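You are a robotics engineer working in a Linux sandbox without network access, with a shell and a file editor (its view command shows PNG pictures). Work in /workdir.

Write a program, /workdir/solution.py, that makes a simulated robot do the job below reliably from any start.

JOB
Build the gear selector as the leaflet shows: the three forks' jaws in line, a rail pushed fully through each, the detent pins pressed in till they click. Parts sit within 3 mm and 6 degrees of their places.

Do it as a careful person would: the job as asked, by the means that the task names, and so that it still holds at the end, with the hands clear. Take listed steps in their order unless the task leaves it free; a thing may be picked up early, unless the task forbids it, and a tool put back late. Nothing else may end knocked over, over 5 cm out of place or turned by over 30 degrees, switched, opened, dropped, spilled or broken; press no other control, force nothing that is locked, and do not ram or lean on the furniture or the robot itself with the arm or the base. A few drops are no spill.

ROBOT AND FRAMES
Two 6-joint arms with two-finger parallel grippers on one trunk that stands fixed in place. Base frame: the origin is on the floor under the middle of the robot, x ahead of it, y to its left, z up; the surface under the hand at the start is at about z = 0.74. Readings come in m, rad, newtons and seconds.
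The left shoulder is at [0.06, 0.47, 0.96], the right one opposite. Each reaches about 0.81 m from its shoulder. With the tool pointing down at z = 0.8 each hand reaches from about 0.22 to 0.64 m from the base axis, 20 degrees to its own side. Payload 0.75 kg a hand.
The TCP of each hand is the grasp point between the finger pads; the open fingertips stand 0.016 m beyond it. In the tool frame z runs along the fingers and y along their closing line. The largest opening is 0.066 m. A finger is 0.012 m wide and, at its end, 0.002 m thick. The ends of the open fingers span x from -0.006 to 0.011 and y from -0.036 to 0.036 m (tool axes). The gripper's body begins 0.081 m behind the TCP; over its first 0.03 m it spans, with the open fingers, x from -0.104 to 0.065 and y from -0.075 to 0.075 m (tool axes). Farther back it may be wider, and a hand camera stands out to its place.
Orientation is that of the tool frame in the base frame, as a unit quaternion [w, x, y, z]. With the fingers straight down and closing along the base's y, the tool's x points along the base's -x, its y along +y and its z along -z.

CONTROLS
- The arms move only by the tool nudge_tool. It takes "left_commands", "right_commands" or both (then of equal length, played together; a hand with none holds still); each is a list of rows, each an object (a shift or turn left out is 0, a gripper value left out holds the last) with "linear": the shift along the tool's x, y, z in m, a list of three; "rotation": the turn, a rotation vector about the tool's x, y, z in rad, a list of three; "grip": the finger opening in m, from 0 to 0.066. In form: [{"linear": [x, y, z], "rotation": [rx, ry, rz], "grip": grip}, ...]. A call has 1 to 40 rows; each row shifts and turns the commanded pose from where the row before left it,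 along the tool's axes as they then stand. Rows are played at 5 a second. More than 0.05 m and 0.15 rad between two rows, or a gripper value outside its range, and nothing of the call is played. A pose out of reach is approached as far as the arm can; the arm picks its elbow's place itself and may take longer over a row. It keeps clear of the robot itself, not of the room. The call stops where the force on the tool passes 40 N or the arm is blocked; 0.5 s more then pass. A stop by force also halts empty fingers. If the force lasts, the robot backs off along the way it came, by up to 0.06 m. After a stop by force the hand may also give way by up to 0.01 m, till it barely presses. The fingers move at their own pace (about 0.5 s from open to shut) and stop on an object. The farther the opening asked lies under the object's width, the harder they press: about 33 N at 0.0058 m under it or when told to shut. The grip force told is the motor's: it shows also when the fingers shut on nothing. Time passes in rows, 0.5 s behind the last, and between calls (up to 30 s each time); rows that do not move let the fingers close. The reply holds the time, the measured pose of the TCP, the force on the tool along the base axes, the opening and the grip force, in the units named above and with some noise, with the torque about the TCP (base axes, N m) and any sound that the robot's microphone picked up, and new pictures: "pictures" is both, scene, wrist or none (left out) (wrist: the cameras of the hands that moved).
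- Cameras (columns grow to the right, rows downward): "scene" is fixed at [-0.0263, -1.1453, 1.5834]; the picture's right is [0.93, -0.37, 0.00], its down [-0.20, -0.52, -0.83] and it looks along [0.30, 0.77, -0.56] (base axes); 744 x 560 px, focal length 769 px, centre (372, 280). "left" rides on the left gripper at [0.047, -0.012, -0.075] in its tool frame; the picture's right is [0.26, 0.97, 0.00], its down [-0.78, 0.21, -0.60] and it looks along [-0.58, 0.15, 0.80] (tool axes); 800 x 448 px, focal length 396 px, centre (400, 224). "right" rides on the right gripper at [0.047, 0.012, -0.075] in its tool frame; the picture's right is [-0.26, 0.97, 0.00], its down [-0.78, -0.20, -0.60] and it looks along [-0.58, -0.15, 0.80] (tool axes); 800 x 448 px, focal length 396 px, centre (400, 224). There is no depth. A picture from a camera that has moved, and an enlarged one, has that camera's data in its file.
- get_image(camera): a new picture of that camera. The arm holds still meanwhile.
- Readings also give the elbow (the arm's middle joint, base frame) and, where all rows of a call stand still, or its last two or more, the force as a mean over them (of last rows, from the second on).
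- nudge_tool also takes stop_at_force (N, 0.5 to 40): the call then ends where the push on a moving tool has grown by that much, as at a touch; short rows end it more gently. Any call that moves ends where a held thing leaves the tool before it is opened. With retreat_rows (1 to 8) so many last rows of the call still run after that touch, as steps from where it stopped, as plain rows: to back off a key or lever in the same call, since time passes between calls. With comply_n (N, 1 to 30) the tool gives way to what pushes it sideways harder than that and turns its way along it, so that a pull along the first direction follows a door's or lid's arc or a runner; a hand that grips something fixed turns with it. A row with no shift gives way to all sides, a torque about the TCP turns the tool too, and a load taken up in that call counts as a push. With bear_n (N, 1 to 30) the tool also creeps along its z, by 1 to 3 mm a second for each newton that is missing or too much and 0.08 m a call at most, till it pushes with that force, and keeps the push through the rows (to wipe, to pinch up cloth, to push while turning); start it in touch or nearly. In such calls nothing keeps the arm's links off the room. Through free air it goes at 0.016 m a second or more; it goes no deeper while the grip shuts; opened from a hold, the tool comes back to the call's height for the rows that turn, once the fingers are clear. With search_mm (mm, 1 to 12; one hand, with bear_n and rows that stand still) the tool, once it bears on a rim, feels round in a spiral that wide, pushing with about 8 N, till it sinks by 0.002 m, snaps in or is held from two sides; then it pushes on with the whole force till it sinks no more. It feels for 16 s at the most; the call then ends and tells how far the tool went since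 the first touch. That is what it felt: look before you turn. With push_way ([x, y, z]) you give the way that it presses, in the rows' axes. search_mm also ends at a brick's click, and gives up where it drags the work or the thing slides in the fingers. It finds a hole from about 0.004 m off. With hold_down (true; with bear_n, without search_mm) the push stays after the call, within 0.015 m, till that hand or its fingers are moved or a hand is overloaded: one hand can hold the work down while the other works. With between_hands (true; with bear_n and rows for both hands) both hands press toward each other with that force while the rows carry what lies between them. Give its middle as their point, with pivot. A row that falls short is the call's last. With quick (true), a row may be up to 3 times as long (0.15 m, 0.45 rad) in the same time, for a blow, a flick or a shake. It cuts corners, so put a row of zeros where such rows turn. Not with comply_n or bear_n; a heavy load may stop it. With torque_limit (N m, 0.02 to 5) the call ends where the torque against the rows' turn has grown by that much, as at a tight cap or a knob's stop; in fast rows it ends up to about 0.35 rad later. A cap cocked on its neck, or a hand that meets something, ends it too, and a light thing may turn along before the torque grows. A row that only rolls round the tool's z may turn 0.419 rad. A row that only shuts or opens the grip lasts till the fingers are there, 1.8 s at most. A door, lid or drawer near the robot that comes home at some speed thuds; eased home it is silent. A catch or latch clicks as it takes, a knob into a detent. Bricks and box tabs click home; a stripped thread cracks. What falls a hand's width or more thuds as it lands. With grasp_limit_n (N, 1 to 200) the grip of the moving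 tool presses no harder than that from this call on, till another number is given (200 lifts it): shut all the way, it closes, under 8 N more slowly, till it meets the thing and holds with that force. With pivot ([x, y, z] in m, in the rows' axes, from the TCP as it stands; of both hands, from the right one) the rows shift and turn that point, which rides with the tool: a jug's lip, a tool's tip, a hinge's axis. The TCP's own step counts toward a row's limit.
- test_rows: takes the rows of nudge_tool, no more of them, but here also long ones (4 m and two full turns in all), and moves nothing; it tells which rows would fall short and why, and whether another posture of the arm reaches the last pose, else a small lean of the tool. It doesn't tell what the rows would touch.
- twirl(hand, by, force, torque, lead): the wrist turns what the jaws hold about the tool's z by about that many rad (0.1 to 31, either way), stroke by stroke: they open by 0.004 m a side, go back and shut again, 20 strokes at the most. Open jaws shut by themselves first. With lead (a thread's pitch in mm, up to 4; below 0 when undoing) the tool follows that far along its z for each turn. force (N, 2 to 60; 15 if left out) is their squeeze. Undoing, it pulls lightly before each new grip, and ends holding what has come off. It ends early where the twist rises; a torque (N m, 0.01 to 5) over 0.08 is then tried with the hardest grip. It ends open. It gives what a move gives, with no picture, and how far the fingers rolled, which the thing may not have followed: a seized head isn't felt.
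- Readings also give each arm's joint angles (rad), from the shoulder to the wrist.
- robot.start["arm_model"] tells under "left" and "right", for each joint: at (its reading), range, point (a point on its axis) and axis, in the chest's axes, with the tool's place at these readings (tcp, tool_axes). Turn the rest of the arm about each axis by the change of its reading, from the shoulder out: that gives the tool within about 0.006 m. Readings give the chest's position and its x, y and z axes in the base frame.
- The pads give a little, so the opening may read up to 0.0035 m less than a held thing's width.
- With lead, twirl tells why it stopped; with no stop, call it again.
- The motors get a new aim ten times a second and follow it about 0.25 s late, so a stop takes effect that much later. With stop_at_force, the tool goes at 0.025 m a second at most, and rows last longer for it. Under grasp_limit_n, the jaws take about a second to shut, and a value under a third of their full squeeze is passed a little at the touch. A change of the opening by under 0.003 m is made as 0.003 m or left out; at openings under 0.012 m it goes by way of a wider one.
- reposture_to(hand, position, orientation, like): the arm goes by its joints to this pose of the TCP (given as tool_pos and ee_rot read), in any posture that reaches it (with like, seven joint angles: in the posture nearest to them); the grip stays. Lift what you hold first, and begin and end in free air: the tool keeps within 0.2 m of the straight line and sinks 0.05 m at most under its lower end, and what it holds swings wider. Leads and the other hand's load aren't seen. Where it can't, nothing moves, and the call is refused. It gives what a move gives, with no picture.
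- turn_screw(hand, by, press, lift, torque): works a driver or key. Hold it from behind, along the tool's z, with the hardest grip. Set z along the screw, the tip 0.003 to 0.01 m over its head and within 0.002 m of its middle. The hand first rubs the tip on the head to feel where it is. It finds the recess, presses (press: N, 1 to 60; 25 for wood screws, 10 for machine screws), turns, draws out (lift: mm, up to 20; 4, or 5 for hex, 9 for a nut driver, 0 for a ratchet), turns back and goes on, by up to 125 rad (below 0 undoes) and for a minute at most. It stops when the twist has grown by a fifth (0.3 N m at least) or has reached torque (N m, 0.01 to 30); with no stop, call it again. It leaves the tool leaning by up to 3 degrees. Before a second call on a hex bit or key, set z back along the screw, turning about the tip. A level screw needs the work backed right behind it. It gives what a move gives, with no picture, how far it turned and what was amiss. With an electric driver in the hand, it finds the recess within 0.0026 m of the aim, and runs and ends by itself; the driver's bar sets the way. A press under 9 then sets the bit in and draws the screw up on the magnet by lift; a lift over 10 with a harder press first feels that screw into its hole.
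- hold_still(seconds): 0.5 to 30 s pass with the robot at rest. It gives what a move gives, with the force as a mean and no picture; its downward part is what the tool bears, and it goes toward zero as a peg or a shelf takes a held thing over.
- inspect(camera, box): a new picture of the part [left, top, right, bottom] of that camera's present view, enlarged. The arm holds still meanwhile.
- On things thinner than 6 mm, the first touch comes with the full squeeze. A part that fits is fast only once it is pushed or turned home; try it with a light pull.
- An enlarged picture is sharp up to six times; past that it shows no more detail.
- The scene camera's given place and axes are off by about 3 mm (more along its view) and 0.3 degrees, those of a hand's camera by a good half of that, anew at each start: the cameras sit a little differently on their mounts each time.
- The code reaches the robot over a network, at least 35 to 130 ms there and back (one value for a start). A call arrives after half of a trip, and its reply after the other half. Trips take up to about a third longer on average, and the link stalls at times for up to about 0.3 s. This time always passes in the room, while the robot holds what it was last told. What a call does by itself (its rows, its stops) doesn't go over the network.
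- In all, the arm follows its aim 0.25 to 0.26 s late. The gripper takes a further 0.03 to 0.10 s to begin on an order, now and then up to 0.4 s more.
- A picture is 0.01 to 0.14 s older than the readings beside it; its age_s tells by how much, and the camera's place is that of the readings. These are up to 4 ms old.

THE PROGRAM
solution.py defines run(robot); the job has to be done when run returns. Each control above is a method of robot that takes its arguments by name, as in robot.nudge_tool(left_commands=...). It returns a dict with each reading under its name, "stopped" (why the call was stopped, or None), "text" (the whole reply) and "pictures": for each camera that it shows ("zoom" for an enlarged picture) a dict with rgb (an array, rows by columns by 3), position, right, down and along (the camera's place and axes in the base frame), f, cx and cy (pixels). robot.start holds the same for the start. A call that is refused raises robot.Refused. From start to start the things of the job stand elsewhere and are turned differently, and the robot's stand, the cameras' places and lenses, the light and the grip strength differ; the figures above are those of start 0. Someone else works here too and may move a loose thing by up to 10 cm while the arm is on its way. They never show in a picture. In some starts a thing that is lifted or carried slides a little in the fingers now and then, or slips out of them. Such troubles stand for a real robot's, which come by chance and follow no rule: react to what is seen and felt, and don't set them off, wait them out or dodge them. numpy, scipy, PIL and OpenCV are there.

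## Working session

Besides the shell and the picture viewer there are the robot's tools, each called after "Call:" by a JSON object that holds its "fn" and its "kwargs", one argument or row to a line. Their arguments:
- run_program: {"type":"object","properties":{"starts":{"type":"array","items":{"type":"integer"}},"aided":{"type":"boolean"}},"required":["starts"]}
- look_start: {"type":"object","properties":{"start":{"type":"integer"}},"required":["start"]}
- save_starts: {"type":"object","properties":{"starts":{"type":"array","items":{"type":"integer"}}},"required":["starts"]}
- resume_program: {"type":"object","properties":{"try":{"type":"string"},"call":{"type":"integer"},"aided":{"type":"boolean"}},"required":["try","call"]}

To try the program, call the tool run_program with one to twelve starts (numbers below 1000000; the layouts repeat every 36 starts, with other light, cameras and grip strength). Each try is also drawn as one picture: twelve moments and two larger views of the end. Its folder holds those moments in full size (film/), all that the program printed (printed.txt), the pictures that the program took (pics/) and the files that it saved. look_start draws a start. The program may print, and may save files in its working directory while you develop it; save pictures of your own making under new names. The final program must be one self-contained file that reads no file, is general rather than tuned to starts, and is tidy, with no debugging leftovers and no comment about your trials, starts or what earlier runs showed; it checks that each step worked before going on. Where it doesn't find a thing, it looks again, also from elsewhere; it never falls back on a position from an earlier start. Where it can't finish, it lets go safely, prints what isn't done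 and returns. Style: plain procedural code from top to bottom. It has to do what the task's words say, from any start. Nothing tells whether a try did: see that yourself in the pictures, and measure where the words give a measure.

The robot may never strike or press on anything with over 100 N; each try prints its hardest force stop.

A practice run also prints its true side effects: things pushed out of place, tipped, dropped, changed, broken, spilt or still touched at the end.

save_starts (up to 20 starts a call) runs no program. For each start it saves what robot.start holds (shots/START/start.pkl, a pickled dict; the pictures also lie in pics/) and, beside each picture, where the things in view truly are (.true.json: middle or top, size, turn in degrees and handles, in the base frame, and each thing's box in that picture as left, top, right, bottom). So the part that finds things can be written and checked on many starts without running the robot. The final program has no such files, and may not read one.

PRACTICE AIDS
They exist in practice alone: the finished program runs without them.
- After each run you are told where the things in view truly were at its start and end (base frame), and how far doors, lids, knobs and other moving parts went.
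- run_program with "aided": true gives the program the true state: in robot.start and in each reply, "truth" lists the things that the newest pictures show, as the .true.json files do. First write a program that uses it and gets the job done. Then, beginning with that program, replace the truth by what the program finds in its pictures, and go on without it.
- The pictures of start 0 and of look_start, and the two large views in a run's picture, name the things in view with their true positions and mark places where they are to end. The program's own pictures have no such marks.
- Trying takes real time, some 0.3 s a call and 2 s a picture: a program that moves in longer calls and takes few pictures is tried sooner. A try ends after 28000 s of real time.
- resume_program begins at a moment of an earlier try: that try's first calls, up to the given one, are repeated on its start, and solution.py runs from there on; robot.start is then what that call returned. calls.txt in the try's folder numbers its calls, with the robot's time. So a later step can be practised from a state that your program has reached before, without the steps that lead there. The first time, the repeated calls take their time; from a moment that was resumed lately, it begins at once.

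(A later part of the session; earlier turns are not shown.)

```bash
cd /workdir; wc -l src/*.py dev/*.py | tail -60; cat src/10_base.py src/20_models.py
```

```text
   174 src/10_base.py
   202 src/20_models.py
   246 src/30_vision.py
   173 src/40_motion.py
   187 src/50_paths.py
   260 src/60_find.py
   192 src/70_plan.py
   192 src/80_steps.py
    60 src/90_run.py
    30 dev/ba0.py
    60 dev/ba1.py
   185 dev/dv.py
    46 dev/edge.py
   119 dev/hmodel.py
    17 dev/kin.py
    13 dev/kin0.py
    43 dev/lib0.py
  1686 dev/main.py
    11 dev/t1.py
    12 dev/t10.py
     5 dev/t11.py
    21 dev/t12.py
    12 dev/t13.py
    10 dev/t14.py
    13 dev/t15.py
    27 dev/t16.py
    14 dev/t17.py
    11 dev/t18.py
     8 dev/t19.py
    11 dev/t2.py
     9 dev/t20.py
     9 dev/t21.py
    11 dev/t22.py
    23 dev/t23.py
     7 dev/t24.py
    11 dev/t25.py
    10 dev/t26.py
    12 dev/t27.py
    20 dev/t3.py
    32 dev/t4.py
    23 dev/t5.py
    24 dev/t6.py
    22 dev/t7.py
    30 dev/t8.py
    16 dev/t9.py
    28 dev/vis.py
    12 dev/x1.py
    11 dev/x2.py
    22 dev/x3.py
     7 dev/x4.py
    19 dev/x5.py
  4398 total
"""Builds the gear selector: three forks, then three rails, then three detent pins.

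Lengths are in mm and angles in rad. The world frame is the housing's: its origin lies on the bench under
the middle of the black plate, y runs along the rails towards the pin holes, z is up. The housing and the
racks serve as a calibration target, from which the arms' joint errors and the cameras' places are found.
"""
import heapq
from itertools import product
from types import SimpleNamespace as Record

import cv2
import numpy as np
from numpy.linalg import inv, norm
from scipy.spatial.transform import Rotation

HANDS = ("left", "right")
OTHER = {"left": "right", "right": "left"}
X, Y, Z = np.eye(3)
DEG = np.pi / 180
S = Record()  # all that is known during one run


class Trouble(Exception):
    """A step that could not be done as planned."""


# ---------------------------------------------------------------------------------------------- geometry

def unit(v):
    return v / np.maximum(norm(v, axis=-1, keepdims=True), 1e-12)


def pose(p=(0, 0, 0), R=np.eye(3)):
    T = np.eye(4)
    T[:3, :3], T[:3, 3] = R, p
    return T


def shift(x=0.0, y=0.0, z=0.0):
    return pose((x, y, z))


def turn(axis, angle):
    """The turn about coordinate axis 0, 1 or 2; an array of angles gives an array of poses."""
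    i, j = (axis + 1) % 3, (axis + 2) % 3
    T = np.zeros(np.shape(angle) + (4, 4))
    T[..., axis, axis] = T[..., 3, 3] = 1
    T[..., i, i] = T[..., j, j] = np.cos(angle)
    T[..., j, i] = np.sin(angle)
    T[..., i, j] = -np.sin(angle)
    return T


def from_twist(x):
    return pose(x[:3], Rotation.from_rotvec(x[3:]).as_matrix())


def to_twist(T):
    return np.r_[T[:3, 3], Rotation.from_matrix(T[:3, :3]).as_rotvec()]


def adjoint(T):
    """Carries a small twist from the frame T into the frame that T is given in."""
    R = T[:3, :3]
    return np.block([[R, np.cross(T[:3, 3], R.T).T], [np.zeros((3, 3)), R]])


def carry(T, points):
    return points @ np.swapaxes(T[..., :3, :3], -1, -2) + (T[..., None, :3, 3] if T.ndim > 2 else T[:3, 3])


def along_z(p, z, y):
    """The pose at p with its z along z and its y as near to y as can be."""
    z = unit(np.asarray(z, float))
    x = unit(np.cross(y, z) + 1e-9 * X)
    return pose(p, np.c_[x, np.cross(z, x), z])


def box(x0, x1, y0, y1, z0, z1):
    """One box as a set of boxes. Each has five rows: its three axes, its middle, its half sizes."""
    low, high = np.array([x0, y0, z0], float), np.array([x1, y1, z1], float)
    return np.array([[X, Y, Z, (low + high) / 2, abs(high - low) / 2]])


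def carry_boxes(T, boxes):
    out = boxes.copy()
    out[:, :4] = boxes[:, :4] @ T[:3, :3].T
    out[:, 3] += T[:3, 3]
    return out


def box_coordinates(points, boxes):
    axes = boxes[:, :3].reshape(-1, 3)
    middles = (axes * np.repeat(boxes[:, 3], 3, axis=0)).sum(1)
    return (points @ axes.T - middles).reshape(points.shape[:-1] + (len(boxes), 3))


def box_distance(points, boxes):
    """The distance from each point to the nearest box, below 0 inside one."""
    q = abs(box_coordinates(points, boxes)) - boxes[:, 4]
    return (norm(np.maximum(q, 0), axis=-1) + np.minimum(q.max(-1), 0)).min(-1)


def hidden(points, eye, boxes):
    """Which points a box hides from the eye."""
    if not len(boxes) or not len(points):
        return np.zeros(len(points), bool)
    start = box_coordinates(points, boxes)
    way = box_coordinates(eye, boxes) - start + 1e-9
    middle, half = -start / way, boxes[:, 4] / abs(way)
    enter, leave = (middle - half).max(2), (middle + half).min(2)
    return ((enter < leave) & (leave > 0) & (enter < 1)).any(1)


# -------------------------------------------------------------------------------------------------- arms

BENCH_HEIGHT = 740.0
SHOULDER = {"left": np.array([60.0, 470.0, 959.9]), "right": np.array([60.0, -470.0, 959.9])}
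JOINT_SIGN = {"left": np.array([-1, 1, 1, -1, 1, -1]), "right": np.ones(6)}
JOINT_INDEX = [0, 1, 3, 4, 5, 6]
UPPER_ARM, FOREARM, HAND_LENGTH, ELBOW_BEND = 305.9, 300.1, 199.7, 0.1959
JOINT_LOW = np.array([-2.2, -1.7, 0.40, -2.95, 0.22, -2.95])
JOINT_HIGH = np.array([2.2, 1.15, 2.95, 2.95, 2.1, 2.95])


def links(hand, q):
    """Base-frame poses of the turret, upper arm, forearm, wrist and tool; q may hold many postures."""
    turret = pose(SHOULDER[hand]) @ turn(2, q[..., 0])
    upper = turret @ turn(1, q[..., 1] + ELBOW_BEND)
    fore = upper @ shift(z=UPPER_ARM) @ turn(1, q[..., 2] - ELBOW_BEND)
    wrist = fore @ shift(z=FOREARM) @ turn(2, q[..., 3])
    tool = wrist @ turn(1, q[..., 4]) @ turn(2, q[..., 5]) @ shift(z=HAND_LENGTH)
    return turret, upper, fore, wrist, tool


def joint_twists(frames):
    """Each joint's axis as a column: the twist that a unit turn of it gives to the rest of the arm."""
    turret, upper, fore, wrist, tool = frames
    axes = np.array([turret[:3, 2], upper[:3, 1], fore[:3, 1], wrist[:3, 2], wrist[:3, 1], tool[:3, 2]])
    points = np.array([T[:3, 3] for T in (turret, upper, fore, wrist, wrist, wrist)])
    return np.c_[np.cross(points, axes), axes].T


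def solve_joints(hand, T):
    """The posture for one or many base-frame tool poses; past full stretch the elbow comes out straight."""
    w = T[..., :3, 3] - HAND_LENGTH * T[..., :3, 2] - SHOULDER[hand]
    waist = np.arctan2(w[..., 1], w[..., 0])
    cosine = ((w * w).sum(-1) - UPPER_ARM ** 2 - FOREARM ** 2) / (2 * UPPER_ARM * FOREARM)
    bend = np.arccos(np.clip(cosine, -1, 1))
    lean = (np.arctan2(norm(w[..., :2], axis=-1), w[..., 2])
            - np.arctan2(FOREARM * np.sin(bend), UPPER_ARM + FOREARM * np.cos(bend)))
    M = turn(1, -lean - bend) @ turn(2, -waist) @ T
    return np.stack([waist, lean - ELBOW_BEND, bend + ELBOW_BEND, np.arctan2(M[..., 1, 2], M[..., 0, 2]),
                     np.arccos(np.clip(M[..., 2, 2], -1, 1)), np.arctan2(M[..., 2, 1], -M[..., 2, 0])], -1)


def tool_pose(hand, q=None):
    """The tool's true world pose, at the true posture q or as the arm stands."""
    return S.base @ links(hand, posture(hand) if q is None else q)[-1]


def posture(hand):
    return S.arm[hand].reading + S.errors[JOINT_ERRORS[hand]]


def posture_for(hand, T):
    return solve_joints(hand, inv(S.base) @ T)


def in_range(hand, q):
    reading = q - S.errors[JOINT_ERRORS[hand]]
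    return ((reading > JOINT_LOW) & (reading < JOINT_HIGH)).all(-1)


# ------------------------------------------------------------------------------------------------ models
# An edge sample has six rows: its place, its direction, the normals of the two faces that meet there, the
# side that is known to be brighter, and (1, 0, 0) if it shows only as an outline.

NOTHING = np.zeros(3)


def line_edges(a, b, normals=(NOTHING, NOTHING), bright=NOTHING, smooth=False, trim=0.0, step=3.0):
    a, b = np.array(a, float), np.array(b, float)
    length = norm(b - a)
    count = max(1, round((length - 2 * trim) / step))
    spots = trim + (np.arange(count) + 0.5) / count * (length - 2 * trim)
    return [(a + s * unit(b - a), unit(b - a), *normals, bright, smooth * X) for s in spots]


def circle_edges(middle, normal, radius, bright=0, count=16):
    rays = [np.cos(a) * X + np.sin(a) * np.cross(normal, X) for a in np.arange(count) * 2 * np.pi / count]
    return [(middle + radius * r, np.cross(normal, r), normal, normal, bright * r, NOTHING) for r in rays]


def rectangle_edges(x0, x1, y0, y1, z, bright=0, trim=2.0):
    corners = [(x0, y0, z), (x1, y0, z), (x1, y1, z), (x0, y1, z)]
    return [e for k, out in enumerate((-Y, X, Y, -X))
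            for e in line_edges(corners[k], corners[(k + 1) % 4], bright=bright * out, trim=trim)]


def loft_edges(rings, step=2.0):
    """The convex edges of a solid that runs through rings of corners, counterclockwise about its axis."""
    rings = np.array(rings, float)
    ahead = np.roll(rings, -1, axis=1)
    axis = unit(rings[-1].mean(0) - rings[0].mean(0))
    sides = unit(np.cross(ahead[:-1] - rings[:-1], rings[1:] - rings[:-1]))
    faces = np.concatenate([[0 * rings[0] - axis], sides, [0 * rings[0] + axis]])
    found = []
    for k, m in np.ndindex(rings.shape[:2]):
        found.append((rings[k, m], ahead[k, m], faces[k, m], faces[k + 1, m], -1))
        if k < len(sides):
            found.append((rings[k, m], rings[k + 1, m], sides[k, m - 1], sides[k, m], 1))
    return [e for a, b, n1, n2, sense in found if sense * np.cross(n1, n2) @ (b - a) > 1e-6
            for e in line_edges(a, b, (n1, n2), smooth=n1 @ n2 > 0.9, step=step)]


def slab_edges(outline, half):
    """A solid with this outline in x and z, reaching so far to both sides in y."""
    return loft_edges([[(x, y, z) for x, z in outline] for y in (half, -half)])


def round_edges(profile, step=2.0):
    """A solid of revolution about z from its (z, radius) corners."""
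    angles = np.arange(24) * 2 * np.pi / 24
    return loft_edges([np.c_[r * np.cos(angles), r * np.sin(angles), 0 * angles + z] for z, r in profile], step)


def make_model(edges, boxes, core=1.0, **more):
    """The boxes hold the thing; shrunk, and narrowed to the core of a round thing, they hide what is behind."""
    boxes = np.concatenate(boxes)
    screens = boxes.copy()
    screens[:, 4] = np.maximum(screens[:, 4] * (core, core, 1) - 0.4, 0.1)
    return Record(edges=np.array(edges), boxes=boxes, screens=screens, **more)


FLOOR, BORE_HEIGHT, BRIDGE_TOP, POCKET_TOP = 20.0, 40.0, 60.0, 28.0
WALL_FACE, PIN_ROW = -101.8, 70.0
LANES = (-38.0, 0.0, 38.0)
POCKET_ROWS = (22.0, -20.0, -62.0)


def fixture_model():
    """The housing on its plate, with the three racks beside it."""
    edges, boxes = [], []

    def block(x0, x1, y0, y1, z0, z1, trim=2.0, foot=0, posts=False):
        boxes.append(box(x0, x1, y0, y1, z0, z1))
        edges.extend(rectangle_edges(x0, x1, y0, y1, z1, trim=trim))
        if foot is not None:
            edges.extend(rectangle_edges(x0, x1, y0, y1, max(z0, 0.5), foot, trim))
        for x, y in product((x0, x1), (y0, y1)) if posts else ():
            edges.extend(line_edges((x, y, z0), (x, y, z1), trim=trim))

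    def pocket(x0, x1, y0, y1, z0, z1, wall=3.0):
        edges.extend(rectangle_edges(x0, x1, y0, y1, z1) + rectangle_edges(x0, x1, y0, y1, z0)
                     + rectangle_edges(x0 + wall, x1 - wall, y0 + wall, y1 - wall, z1 - 1.2, trim=1.5))
        boxes.extend([box(x0, x0 + wall, y0, y1, z0, z1), box(x1 - wall, x1, y0, y1, z0, z1),
                      box(x0, x1, y0, y0 + wall, z0, z1), box(x0, x1, y1 - wall, y1, z0, z1)])

    block(-75.8, 75.8, -121.8, 121.8, 0, 12.1, foot=1, posts=True)
    block(-64, 64, -107.1, 101.1, 12.1, 19.9, trim=6, foot=-1)
    block(-57.9, 57.9, WALL_FACE, -88.2, FLOOR, 54.8, trim=4, posts=True)
    block(-57.9, 57.9, 82.8, 95.8, FLOOR, 60.1, trim=4, posts=True)
    block(-57.9, 57.9, 58, 82.8, 49.2, 60.1, trim=4, posts=True)
    for side in (-1, 1):
        block(*sorted((side * 57.5, side * 60.6)), -88.2, 82.8, FLOOR, 29.8, trim=4)
        for y in (-114, 114):
            edges += circle_edges(np.array([side * 68, y, 14.8]), Z, 4.0, -1, 8)
        for y in (-60, 55):
            edges += circle_edges(np.array([side * 70, y, 18.9]), Z, 3.0, 0, 8)
            boxes.append(box(side * 62, side * 75, y - 6, y + 6, 12, 19))
    for x in LANES:
        edges += circle_edges(np.array([x, PIN_ROW, 59.4]), Z, 6.1, 1)
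        for y, normal in ((WALL_FACE, -Y), (-88.2, Y), (95.8, Y)):
            edges += circle_edges(np.array([x, y, BORE_HEIGHT]), normal, 7.6)
    for (x0, x1), y in zip(((-57.2, -4.7), (-19.2, 19.2), (4.7, 57.2)), POCKET_ROWS):
        pocket(x0, x1, y - 15.3, y + 15.3, FLOOR, POCKET_TOP)

    block(1, 169, 173.1, 247, 0, 4.1, foot=None)
    for x, y1 in ((25, 225.8), (85, 240.3), (145, 240.3)):
        pocket(x - 15.5, x + 15.5, 187, y1, 4.1, 12.5)
    for x, y in product((55, 115), (179, 239)):
        edges += circle_edges(np.array([x, y, 6.8]), Z, 3.2, 0, 6)
    block(-68.1, -32, 153.1, 297.2, 0, 16, trim=3, posts=True)
    for y in (177, 225, 273):
        edges += circle_edges(np.array([-50, y, 16]), Z, 6.5, 1)
    block(70, 190, -340, -190, 0, 3.8, foot=None)
    for y in (-213, -317.3):
        boxes.append(box(72, 188, y - 5, y + 5, 3.8, 16))
        for x0, x1 in ((72, 81.2), (94.8, 123.2), (136.8, 165.2), (178.8, 188)):
            block(x0, x1, y - 5, y + 5, 16, 21.3, trim=1, foot=None)
    return make_model(edges, boxes)


def fork_model(crank):
    """Origin under the hub, y along the bore, z up; the jaws stand crank mm towards x."""
    edges = slab_edges([(-15.9, 0), (15.9, 0), (15.9, 23.7), (12, 32), (-12, 32), (-15.9, 23.7)], 11.6)
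    boxes = [box(-16, 16, -11.7, 11.7, 0, 24), box(-12, 12, -11.7, 11.7, 24, 32)]
    for side in (-1, 1):
        edges += circle_edges(np.array([0, side * 11.6, BORE_HEIGHT - FLOOR]), side * Y, 7.8)
        x0, x1 = sorted((crank + side * 28.2, crank + side * 38.8))
        edges += slab_edges([(x0, 92.4), (x1, 92.4), (x1, 109.9), (x0, 109.9)], 6.0)
        boxes.append(box(x0, x1, -6, 6, 92.4, 110))
    arc = np.linspace(-84, 84, 13) * DEG
    edges += slab_edges([(crank + r * np.sin(a), 96.1 - r * np.cos(a)) for r, angles in ((38, arc), (30, arc[::-1])) for a in angles], 5.0)
    boxes += [carry_boxes(shift(crank, 0, 96.1) @ turn(1, -a), box(-8, 8, -5, 5, -38, -30)) for a in arc[1::2]]
    if crank:
        edges += slab_edges([(-12, 32), (12.5, 32), (31.3, 58.7), (9.5, 71.7)], 5.0)
        edges += slab_edges([(15.9, 0), (31, 0), (31, 7.2), (15.9, 7.2)], 11.6)
        boxes += [carry_boxes(shift(0.5, 0, 32) @ turn(1, 30 * DEG), box(-11, 11, -5, 5, -5, 38)), box(16, 31, -11.7, 11.7, 0, 7.2)]
    else:
        edges += slab_edges([(-10.8, 32), (10.8, 32), (10.8, 61), (-10.8, 61)], 5.0)
        boxes.append(box(-10.8, 10.8, -5, 5, 32, 62))
    edges = np.array(edges)
    outside = [box_distance(edges[:, 0] + edges[:, k], np.concatenate(boxes)) > 0.1 for k in (2, 3)]
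    return make_model(edges[outside[0] & outside[1]], boxes, round=False, middle=np.array([crank / 2, 0, 55]))


RAIL_LENGTH, KNOB_LENGTH, PIN_LENGTH, HEAD_LENGTH = 225.0, 25.0, 27.5, 12.0


def rail_model():
    """Origin at the knob's free end, z towards the tip."""
    profile = [(0, 7.5), (1.5, 9), (KNOB_LENGTH - 1, 9), (KNOB_LENGTH, 8), (KNOB_LENGTH, 6), (191.5, 6), (194.5, 4.2), (198.5, 4.2),
               (201.5, 6), (RAIL_LENGTH - 6, 6), (RAIL_LENGTH, 3.5)]
    return make_model(round_edges(profile, 3.0), [box(-9, 9, -9, 9, 0, KNOB_LENGTH), box(-6, 6, -6, 6, KNOB_LENGTH, RAIL_LENGTH)],
                      core=0.75, round=True, middle=RAIL_LENGTH / 2 * Z)


def pin_model():
    """Origin on top of the head, z towards the tip."""
    profile = [(0, 8), (1, 9), (HEAD_LENGTH, 9), (HEAD_LENGTH, 6), (23.5, 6), (24.5, 5)]
    return make_model(round_edges(profile, 1.0), [box(-9, 9, -9, 9, 0, HEAD_LENGTH), box(-6, 6, -6, 6, HEAD_LENGTH, PIN_LENGTH - 2)],
                      core=0.75, round=True, middle=10.0 * Z)


def leaflet_model():
    """Origin in the middle of the card's lower edge, x away from the reader."""
    lean = turn(1, 30 * DEG)
    card = lean @ turn(1, -90 * DEG)
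    edges = np.array(rectangle_edges(6, 303, -210, 210, 2, bright=-1, trim=5))[::2] @ card[:3, :3].T
    return make_model(edges, [carry_boxes(lean, box(-1, 40, -213, 213, 0, 306)), box(30, 195, -213, 213, 0, 60)])


LEAFLET = leaflet_model()
FIXTURES = fixture_model()
MODELS = {"cranked fork": fork_model(38.0), "straight fork": fork_model(0.0), "rail": rail_model(), "pin": pin_model()}


# A finger's section at some z of the tool: its x from and to, and its two faces beyond the opening.
FINGER_PROFILE = np.array([(-72, -21, 22, 8, 30), (-46, -28, 30, 6, 30), (-33, -23, 21, 5, 25), (-20, -17, 17.5, 3.5, 18),
                           (0, -9, 13, 0.5, 8), (16, -3, 9.5, 0, 3)])
HAND_BOXES = np.concatenate([box(-19, 19, -76, 76, -98, -72), box(19, 63, -27, 27, -96, -72), box(-107, -35, -22, 22, -136, -96),
                             box(-35, 15, -22, 22, -131, -98), box(-32, 32, -32, 32, -225, -131)])
LINK_BOXES = (box(-70, 70, -70, 70, -130, 30), box(-45, 45, -45, 45, 0, UPPER_ARM + 20), box(-32, 32, -32, 32, -20, FOREARM))


def finger_section(z):
    return [np.interp(z, FINGER_PROFILE[:, 0], column) for column in FINGER_PROFILE[:, 1:].T]


def finger_boxes(opening):
    """The fingers in the tool frame, in slices from the tip to the root."""
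    boxes, levels = [], (16, 10, 3, -5, -14, -24, -35, -48, -72)
    for side, (z0, z1) in product((-1, 1), zip(levels, levels[1:])):
        x0, x1, inner, outer = finger_section(max(z1, -46))
        boxes.append(box(x0, x1, side * (opening / 2 + inner - 1), side * (opening / 2 + outer), z0, z1))
    return np.concatenate(boxes)


def arm_boxes(hand, q=None):
    frames = links(hand, posture(hand) if q is None else q)
    gripper = np.concatenate([HAND_BOXES, finger_boxes(S.arm[hand].opening)])
    return np.concatenate([carry_boxes(S.base @ T, b) for T, b in zip(frames[:3] + frames[4:], LINK_BOXES + (gripper,))])
```

```bash
cd /workdir; cat src/30_vision.py src/40_motion.py
```

```text
# ------------------------------------------------------------------------------------------------ vision

def make_view(camera, picture):
    """A picture with what is known of its camera, and with the arms as they stood."""
    rgb = picture["rgb"].astype(np.float32)
    red, green, blue = rgb.transpose(2, 0, 1)
    shades = np.dstack([rgb.mean(2), 1.5 * (red - green), blue - (red + green) / 2])
    view = Record(camera=camera, rgb=picture["rgb"], shades=cv2.GaussianBlur(shades, (0, 0), 0.6), f=picture["f"],
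                  centre=np.array([picture["cx"], picture["cy"]]), size=np.array(rgb.shape[1::-1]),
                  told=told_pose(picture), grain=None, maps=None)
    if camera in HANDS:
        view.reading = solve_joints(camera, view.told @ inv(S.mount[camera]))
    if S.base is not None:
        view.T = predict_camera(view)[0]
        view.arms = np.concatenate([arm_boxes(hand) for hand in HANDS])
        view.arms = view.arms[[box_distance(view.T[:3, 3], b[None]) > 1 for b in view.arms]]
    return view


def told_pose(picture):
    axes = np.c_[picture["right"], picture["down"], picture["along"]]
    return pose(1000 * np.array(picture["position"]), Rotation.from_matrix(axes).as_matrix())


def project(view, points):
    """Pixels and depths of world points."""
    inside = (points - view.T[:3, 3]) @ view.T[:3, :3]
    return view.centre + view.f * inside[..., :2] / np.maximum(inside[..., 2:], 1.0), inside[..., 2]


def pixel_rays(view, pixels):
    flat = (np.asarray(pixels, float) - view.centre) / view.f
    return unit(np.concatenate([flat, np.ones(flat.shape[:-1] + (1,))], -1) @ view.T[:3, :3].T)


def in_picture(view, pixels, depths):
    return (depths > 25) & ((pixels > 4) & (pixels < view.size - 4)).all(-1)


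def shown_edges(model, T, view, screens=None):
    """The edge samples of a model at T that a view should show, with their pixels and normals there."""
    edges = model.edges
    eye = carry(inv(T), view.T[:3, 3])
    sight = unit(eye - edges[:, 0])
    first, second = (sight * edges[:, 2]).sum(1), (sight * edges[:, 3]).sum(1)
    outline = first * second <= 0
    faced = np.where(edges[:, 5, 0] > 0, outline, (np.maximum(first, second) > 0.15) | (first == 0))
    faced &= abs((sight * edges[:, 1]).sum(1)) < 0.97
    edges, outline = edges[faced], outline[faced]
    points = carry(T, edges[:, 0])
    pixels, depths = project(view, points)
    keep = in_picture(view, pixels, depths)
    if screens is not None:
        lifted = edges[keep, 0] + 0.5 * (edges[keep, 2] + edges[keep, 3])
        keep[keep] = ~(hidden(lifted, eye, model.screens) | hidden(carry(T, lifted), view.T[:3, 3], screens))
    edges, points, pixels = edges[keep], points[keep], pixels[keep]
    normals = unit(project(view, points + 0.1 * edges[:, 1] @ T[:3, :3].T)[0] - pixels)[:, ::-1] * (1, -1)
    bright = ((project(view, points + 0.1 * edges[:, 4] @ T[:3, :3].T)[0] - pixels) * normals).sum(1)
    return Record(points=edges[:, 0], pixels=pixels, normals=normals, bright=np.sign(bright.round(6)),
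                  weight=np.where(outline[keep], 1.0, 0.5), scale=view.f / depths[keep])


def find_edges(view, shown, reach):
    """How far along its normal the likeliest edge lies from each sample, in pixels, and how clear it is."""
    step = max(0.5, reach / 16)
    offsets = np.arange(-reach - 2 * step, reach + 2.01 * step, step)
    across = shown.pixels[:, None] + offsets[:, None] * shown.normals[:, None] - 0.5
    profile = 0
    for aside in (-1.2, 0, 1.2):
        spots = (across + aside * max(1, step) * shown.normals[:, None, ::-1] * (1, -1)).astype(np.float32)
        profile = profile + cv2.remap(view.shades, spots, None, cv2.INTER_LINEAR, borderMode=cv2.BORDER_REPLICATE) / 3
    change = profile[:, 2:] - profile[:, :-2]
    slope = norm(change, axis=2)
    slope[shown.bright[:, None] * change[..., 0] < -0.5 * slope] = 0
    peak = (slope[:, 1:-1] >= slope[:, :-2]) & (slope[:, 1:-1] > slope[:, 2:])
    contrast = slope[:, 1:-1] / (profile[:, 2:-2, 0] + 40) / min(1, 2 * step)
    clear = peak * contrast ** 2 / (contrast ** 2 + 0.05 ** 2) * np.sqrt(np.minimum(contrast / 0.3, 1))
    best = np.argmax(clear * np.exp(-1.5 * (offsets[2:-2] / reach) ** 2), 1)
    rows = np.arange(len(best))
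    before, top, after = (slope[rows, best + k] for k in range(3))
    between = np.clip(0.5 * (before - after) / np.minimum(before - 2 * top + after, -1e-6), -1, 1)
    return offsets[best + 2] + step * between, clear[rows, best]


def fit(model, T, views, belief, screens, reaches=(5, 3, 2, 1.2, 0.8)):
    """Moves a model from T onto the edges that the views show; belief is the information held about T.

    Gives the pose, the information that the views add, the share of edge found and the number of samples.
    """
    start = T
    for reach in reaches:
        matches = []
        for view in views:
            shown = shown_edges(model, T, view, np.concatenate([screens, view.arms]))
            if len(shown.points) >= 8:
                pixels = max(2.5, reach * np.median(shown.scale))
                offsets, clear = find_edges(view, shown, pixels)
                matches.append((view, shown, (shown.pixels * shown.normals).sum(1) + offsets, clear, pixels))
        if not matches:
            return Record(T=T, information=np.zeros((6, 6)), quality=0.0, count=0)
        for _ in range(3):
            information, pull, found, total = np.zeros((6, 6)), np.zeros(6), 0.0, 0.0
            for view, shown, target, clear, pixels in matches:
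                into = inv(view.T) @ T
                inside = carry(into, shown.points)
                flat = inside[:, :2] / inside[:, 2:]
                miss = target - ((view.centre + view.f * flat) * shown.normals).sum(1)
                slope = view.f / inside[:, 2:] * np.c_[shown.normals, -(shown.normals * flat).sum(1)] @ into[:3, :3]
                J = np.c_[slope, np.cross(shown.points, slope)]
                weight = shown.weight * clear / (1 + (miss / (0.3 * pixels)) ** 2)
                weight *= min(1, 40 / max(weight.sum(), 1)) / (0.5 ** 2 + (0.25 * shown.scale) ** 2)
                information += J.T @ (J * weight[:, None])
                pull += J.T @ (weight * miss)
                found += (shown.weight * clear * np.exp(-0.5 * (miss / (0.45 * pixels)) ** 2)).sum()
                total += shown.weight.sum()
            T = T @ from_twist(np.linalg.solve(information + belief, pull + belief @ to_twist(inv(T) @ start)))
    return Record(T=T, information=information, quality=found / total, count=total)


def believe(*spreads):
    """The information about a pose whose shifts (mm) and turns (degrees) are known so well."""
    return np.diag(1 / (np.array(spreads) * (1, 1, 1, DEG, DEG, DEG)) ** 2)


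def grain(view):
    """The direction of the edges about each pixel, as a vector of twice their normal's angle."""
    if view.grain is None:
        smooth = cv2.GaussianBlur(view.shades, (0, 0), 0.7)
        gx, gy = cv2.Sobel(smooth, -1, 1, 0) / 8, cv2.Sobel(smooth, -1, 0, 1) / 8
        doubled = np.dstack([(gx * gx - gy * gy).sum(2), 2 * (gx * gy).sum(2)])
        size = norm(doubled, axis=2) + 1e-6
        contrast = size / (smooth[..., 0] + 40) ** 2
        view.grain = cv2.GaussianBlur(doubled * (contrast / (contrast + 0.03 ** 2) / size)[..., None], (0, 0), 1.5)
    return view.grain


def agreement(view, pixels, normals):
    """How well the picture's edges at these pixels lie across these normals, from -1 to 1."""
    spots = np.clip(pixels, 0, view.size - 1).astype(int)
    there = grain(view)[spots[..., 1], spots[..., 0]] * in_picture(view, pixels, np.inf)[..., None]
    return there[..., 0] * (normals[..., 0] ** 2 - normals[..., 1] ** 2) + there[..., 1] * 2 * normals.prod(-1)


# ------------------------------------------------------------------------------------------- calibration
# The unknown errors: the base's place in the world, each arm's joint offsets, each camera's seat.

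JOINT_ERRORS = {"left": slice(6, 12), "right": slice(12, 18)}
CAMERA_ERRORS = {"left": slice(18, 24), "right": slice(24, 30), "scene": slice(30, 36)}
ERROR_SPREADS = np.r_[15, 15, 1.5, 3e-4, 3e-4, 0.03, [0.04] * 12, ([2.0] * 3 + [0.004] * 3) * 2, 4, 4, 8, [0.006] * 3]
MODEL_SLACK = np.diag(np.repeat([0.25, 0.0008], 3) ** 2)


def predict_camera(view):
    """A view's world pose by the calibration, and how a change of each error would move it."""
    J = np.zeros((6, len(S.errors)))
    J[:, :6] = np.eye(6)
    T = view.told
    if view.camera in HANDS:
        frames = links(view.camera, view.reading + S.errors[JOINT_ERRORS[view.camera]])
        J[:, JOINT_ERRORS[view.camera]] = adjoint(S.base) @ joint_twists(frames)
        T = frames[-1] @ S.mount[view.camera]
    T = S.base @ T @ from_twist(S.errors[CAMERA_ERRORS[view.camera]])
    J[:, CAMERA_ERRORS[view.camera]] = adjoint(T)
    return T, J


def calibrate():
    """Solves for the errors from all the views that were placed against the fixtures."""
    for _ in range(4):
        information = np.diag(ERROR_SPREADS ** -2.0)
        pull = -information @ S.errors
        for fix in S.fixes:
            T, J = predict_camera(fix)
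            miss = to_twist(fix.T @ inv(T))
            weight = fix.weight / (1 + miss @ fix.weight @ miss / 30) if fix.used else fix.weight
            fix.used = True
            information += J.T @ weight @ J
            pull += J.T @ weight @ miss
        S.covariance = inv(information)
        S.errors = S.errors + S.covariance @ pull
        S.base = from_twist(S.errors[:6]) @ S.first_base


def swing_onto_fixtures(view, reach=70):
    """Turns a view whose aim is only roughly known till the fixtures' edges meet the picture's."""
    field = np.pad(grain(view), ((reach, reach), (reach, reach), (0, 0)))
    start, best = view.T, (0, view.T)
    for roll, closer in product(np.arange(-6, 7, 2) * DEG, (-10, 0, 10)):
        view.T = start @ shift(z=closer) @ turn(2, roll)
        shown = shown_edges(FIXTURES, np.eye(4), view, view.arms)
        score = np.zeros((2 * reach + 1, 2 * reach + 1), np.float32)
        for (x, y), (a, b) in zip(shown.pixels[::2].astype(int), shown.normals[::2]):
            score += field[y:y + len(score), x:x + len(score)] @ np.float32([a * a - b * b, 2 * a * b])
        if score.max() > best[0]:
            middle = shown.pixels.mean(0)
            moved = middle + np.unravel_index(score.argmax(), score.shape)[::-1] - reach
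            swing = np.cross(pixel_rays(view, moved), pixel_rays(view, middle)) @ view.T[:3, :3]
            best = (score.max(), view.T @ from_twist(np.r_[NOTHING, swing]))
    view.T = best[1]


def localise(view, keep=False):
    """Places a view against the fixtures if it shows enough of them, and adds it to the calibration."""
    predicted, J = predict_camera(view)
    covariance = J @ S.covariance @ J.T + 4 * MODEL_SLACK
    doubt = np.sqrt(np.trace(covariance[:3, :3]))
    if doubt > 6 and view.camera in HANDS:
        swing_onto_fixtures(view)
    reaches = (8, 6, 4, 3, 2, 1.2, 0.8) if doubt > 3 else (2.5, 1.5, 0.8)
    result = fit(FIXTURES, np.eye(4), [view], inv(covariance), part_screens(), reaches)
    view.quality, view.count = result.quality, result.count
    view.placed = result.count >= 60 and result.quality >= 0.3
    if not view.placed:
        view.T = predicted
        return view
    view.T = inv(result.T) @ view.T
    weight = inv(inv(result.information + believe(1e3, 1e3, 1e3, 90, 90, 90)) + MODEL_SLACK)
    S.fixes.append(Record(camera=view.camera, told=view.told, reading=getattr(view, "reading", None), T=view.T,
                          weight=weight, used=False))
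    if not keep:
        calibrate()
    return view


def find_housing(picture):
    """Seeks the fixtures over the whole bench in the scene picture, and starts the calibration there."""
    view = make_view("scene", picture)
    view.T, best = view.told, (0, None)
    shifts = np.array([(x, y, 0) for x in np.arange(-180, 181, 4.0) for y in np.arange(-280, 281, 4.0)])
    for yaw in np.arange(-12, 13, 3) * DEG:
        T = shift(420, 0, BENCH_HEIGHT) @ turn(2, yaw)
        shown = shown_edges(FIXTURES, T, view, np.zeros((0, 5, 3)))
        score = sum(agreement(view, project(view, point + shifts)[0], normal)
                    for point, normal in zip(carry(T, shown.points[::9]), shown.normals[::9]))
        if score.max() > best[0]:
            best = (score.max(), pose(shifts[score.argmax()]) @ T)
    S.base = S.first_base = inv(best[1])
    S.errors, S.covariance, S.fixes = np.zeros(36), np.diag(ERROR_SPREADS ** 2), []
    return localise(make_view("scene", picture))


def part_screens(but=None):
    return np.concatenate([np.zeros((0, 5, 3))] + [carry_boxes(part.T, MODELS[part.kind].screens)
                                                    for part in S.parts if part is not but])


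# ------------------------------------------------------------------------------------------------ motion
# The joints lag behind their aims by a sag and by friction, which depends on the way they last moved. Each
# aim is set ahead by that lag, and the lag is learned from where the joints come to rest.

LAG_BY_TORQUE = np.array([0, 3.25, 1.2, 10, 5, 10]) * 1e-3
LAG_MIDDLE = np.array([0, 1.0, 2.0, 0, 0, 0]) * 1e-3
FRICTION = np.array([2.6, 7.5, 5.0, 3.5, 4.0, 4.0]) * 1e-3
FRICTION_BY_TORQUE = np.array([0, 1.65, 0.3, 0, 0, 0]) * 1e-3
FULLY_OPEN = 66.0


def note(reply):
    """Takes in the readings of a reply."""
    for hand, arm in S.arm.items():
        arm.reading = np.array(reply[hand + "_joint angles"])[JOINT_INDEX] * JOINT_SIGN[hand]
        arm.opening = 1000 * reply[hand + "_opening"]
        if arm.held is not None:
            arm.held.T = tool_pose(hand) @ inv(arm.held.grasp)
    return reply


def gravity_torques(hand, q):
    frames = links(hand, q)
    lumps = ((frames[2][:3, 3], 0.80, 2), (frames[3][:3, 3], 0.78, 3), (frames[4][:3, 3], 0.38, 6))
    twists, torques = joint_twists(frames), np.zeros(6)
    for point, mass, joints in lumps:
        weight = -9.81e-3 * mass * Z
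        torques[:joints] += (np.r_[weight, np.cross(point, weight)] @ twists)[:joints]
    return torques


def lag(hand, reading, way):
    """Reading less aim for joints that have last moved this way (1 or -1)."""
    torques = gravity_torques(hand, reading)
    learned = np.where(way > 0, *S.arm[hand].learned)
    return LAG_MIDDLE + LAG_BY_TORQUE * torques - way * (FRICTION + FRICTION_BY_TORQUE * abs(torques)) + learned


def reposture(hand, reading):
    """Goes by the joints to a posture as it reads; this also makes the commanded pose known."""
    arm = S.arm[hand]
    T = links(hand, reading)[-1]
    x, y, z, w = Rotation.from_matrix(T[:3, :3]).as_quat()
    like = np.insert(reading * JOINT_SIGN[hand], 2, 0.0)
    before = arm.reading
    note(S.robot.reposture_to(hand=hand, position=list(T[:3, 3] / 1000), orientation=[w, x, y, z], like=list(like)))
    arm.command, arm.aim, arm.way, arm.synced = T, reading, np.where(reading > before, 1, -1), True


def rows_to(hand, aim):
    """The rows that take the commanded pose on to a posture. The robot keeps four decimals of each."""
    arm = S.arm[hand]
    step = to_twist(inv(arm.command) @ links(hand, aim)[-1])
    if (norm(step[:3]) > 48 or norm(step[3:]) > 0.14) and abs(aim - arm.aim).max() > 0.01:
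        return rows_to(hand, (arm.aim + aim) / 2) + rows_to(hand, aim)
    step = np.r_[step[:3].round(1), step[3:].round(4)]
    arm.command, arm.aim = arm.command @ from_twist(step), aim
    return [{"linear": list(step[:3] / 1000), "rotation": list(step[3:])}]


def follow(hand, path, grip=None, free=True, **options):
    """Moves through true postures, one a row. The lag is learned only from a move that ends in free air."""
    arm = S.arm[hand]
    readings = np.array(path) - S.errors[JOINT_ERRORS[hand]]
    rows, at, moved = [], arm.reading, np.zeros(6, bool)
    for reading in readings:
        moving = abs(reading - at) > 8e-4
        way = np.where(moving, np.sign(reading - at), arm.way)
        ahead = lag(hand, reading, way)
        if not rows and way[1] != arm.way[1]:
            rows += rows_to(hand, np.where(way != arm.way, at - ahead, arm.aim))
        rows += rows_to(hand, np.where(moving, reading - ahead, arm.aim))
        at, arm.way, moved = np.where(moving, reading, at), way, moved | moving
    if grip is not None:
        rows[0]["grip"] = grip / 1000
    rows.append({})
    for k in range(0, len(rows), 40):
        reply = note(S.robot.nudge_tool(**{hand + "_commands": rows[k:k + 40]}, **options))
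        if reply["stopped"]:
            arm.synced = False
            return reply
    if free:
        learn(hand, (arm.reading - at) * moved)
    return reply


def learn(hand, surprise):
    arm = S.arm[hand]
    arm.learned += 0.5 * np.clip(surprise, -0.02, 0.02) * np.array([arm.way > 0, arm.way < 0])


def joint_steps(hand, nodes, speed=28.0):
    """Postures along straight joint moves through nodes, so many mm a row, easing in and out."""
    fine = np.concatenate([np.linspace(a, b, 20, endpoint=False) for a, b in zip(nodes, nodes[1:])] + [nodes[-1:]])
    places = links(hand, fine)[-1][:, :3, 3]
    effort = np.maximum(norm(np.diff(places, axis=0), axis=1), 260 * norm(np.diff(fine, axis=0), axis=1))
    covered = np.r_[0, np.cumsum(effort + 1e-9)]
    count = int(covered[-1] / speed) + 3
    pace = np.minimum(1, np.minimum(np.arange(count) + 1, count - np.arange(count)) / 3)
    spots = np.cumsum(pace) / pace.sum() * covered[-1]
    return np.array([np.interp(spots, covered, column) for column in fine.T]).T


def straight_steps(hand, start, end, step=8.0):
    """Postures along the straight line between two world poses of the tool."""
    twist = to_twist(inv(start) @ end)
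    count = int(max(norm(twist[:3]), 200 * norm(twist[3:])) / step) + 1
    return posture_for(hand, np.array([start @ from_twist(twist * (k + 1) / count) for k in range(count)]))


def go_straight(hand, end, step=8.0, grip=None):
    if not S.arm[hand].synced:
        reposture(hand, S.arm[hand].reading)
    reply = follow(hand, straight_steps(hand, tool_pose(hand), end, step), grip)
    if reply["stopped"]:
        raise Trouble(f"the {hand} arm was stopped: {reply['stopped']}")


def creep(hand, end, way, step, free, lead, beyond=0.0):
    """Steers the tool along the line that leads to a pose, and on beyond it, till it is held up.

    Contact is expected once less than the free distance is left, and the aim then leads the tool by no more
    than the lead. Gives the distance that is left.
    """
    def left():
        return (end[:3, 3] - tool_pose(hand)[:3, 3]) @ way

    asked = left()
    while left() > 0.3 - beyond and left() - asked < lead:
        asked -= min(step, max(left() + beyond, 0.8))
        in_air = asked > free
        reply = follow(hand, [posture_for(hand, pose(-asked * way) @ end)], free=in_air)
        LOGSTEP(hand, end, way, asked, reply)
        if reply["stopped"]:
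            raise Trouble(f"the {hand} arm was stopped: {reply['stopped']}")
        if not in_air:
            learn(hand, posture(hand) - posture_for(hand, pose(-left() * way) @ end))
    return left()


LOGSTEP = lambda *a: None


def relax(hand):
    """Sets the aim to where the arm pushes on nothing."""
    arm = S.arm[hand]
    if not arm.synced:
        reposture(hand, arm.reading)
    aim = arm.reading - sum(lag(hand, arm.reading, way * np.ones(6)) for way in (1, -1)) / 2
    note(S.robot.nudge_tool(**{hand + "_commands": rows_to(hand, aim) + [{}]}))


def set_grip(hand, opening):
    note(S.robot.nudge_tool(**{hand + "_commands": [{"grip": opening / 1000}, {}, {}]}))
    return S.arm[hand].opening


def picture_from(camera):
    return localise(make_view(camera, S.robot.get_image(camera=camera)["pictures"][camera]))


def zoom_from(camera, corners):
    return localise(make_view(camera, S.robot.inspect(camera=camera, box=[int(c) for c in corners])["pictures"]["zoom"]))


def scene_closeup(target, radius=100.0):
    """An enlarged scene picture of what lies round a point."""
    pixel, depth = project(S.scene, target)
    half = radius * S.scene.f / depth * np.array([1.33, 1])
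    low = np.clip(pixel - half, 0, np.maximum(S.scene.size - 2 * half, 0))
    return zoom_from("scene", [*low, *np.minimum(low + 2 * half, S.scene.size)])
```

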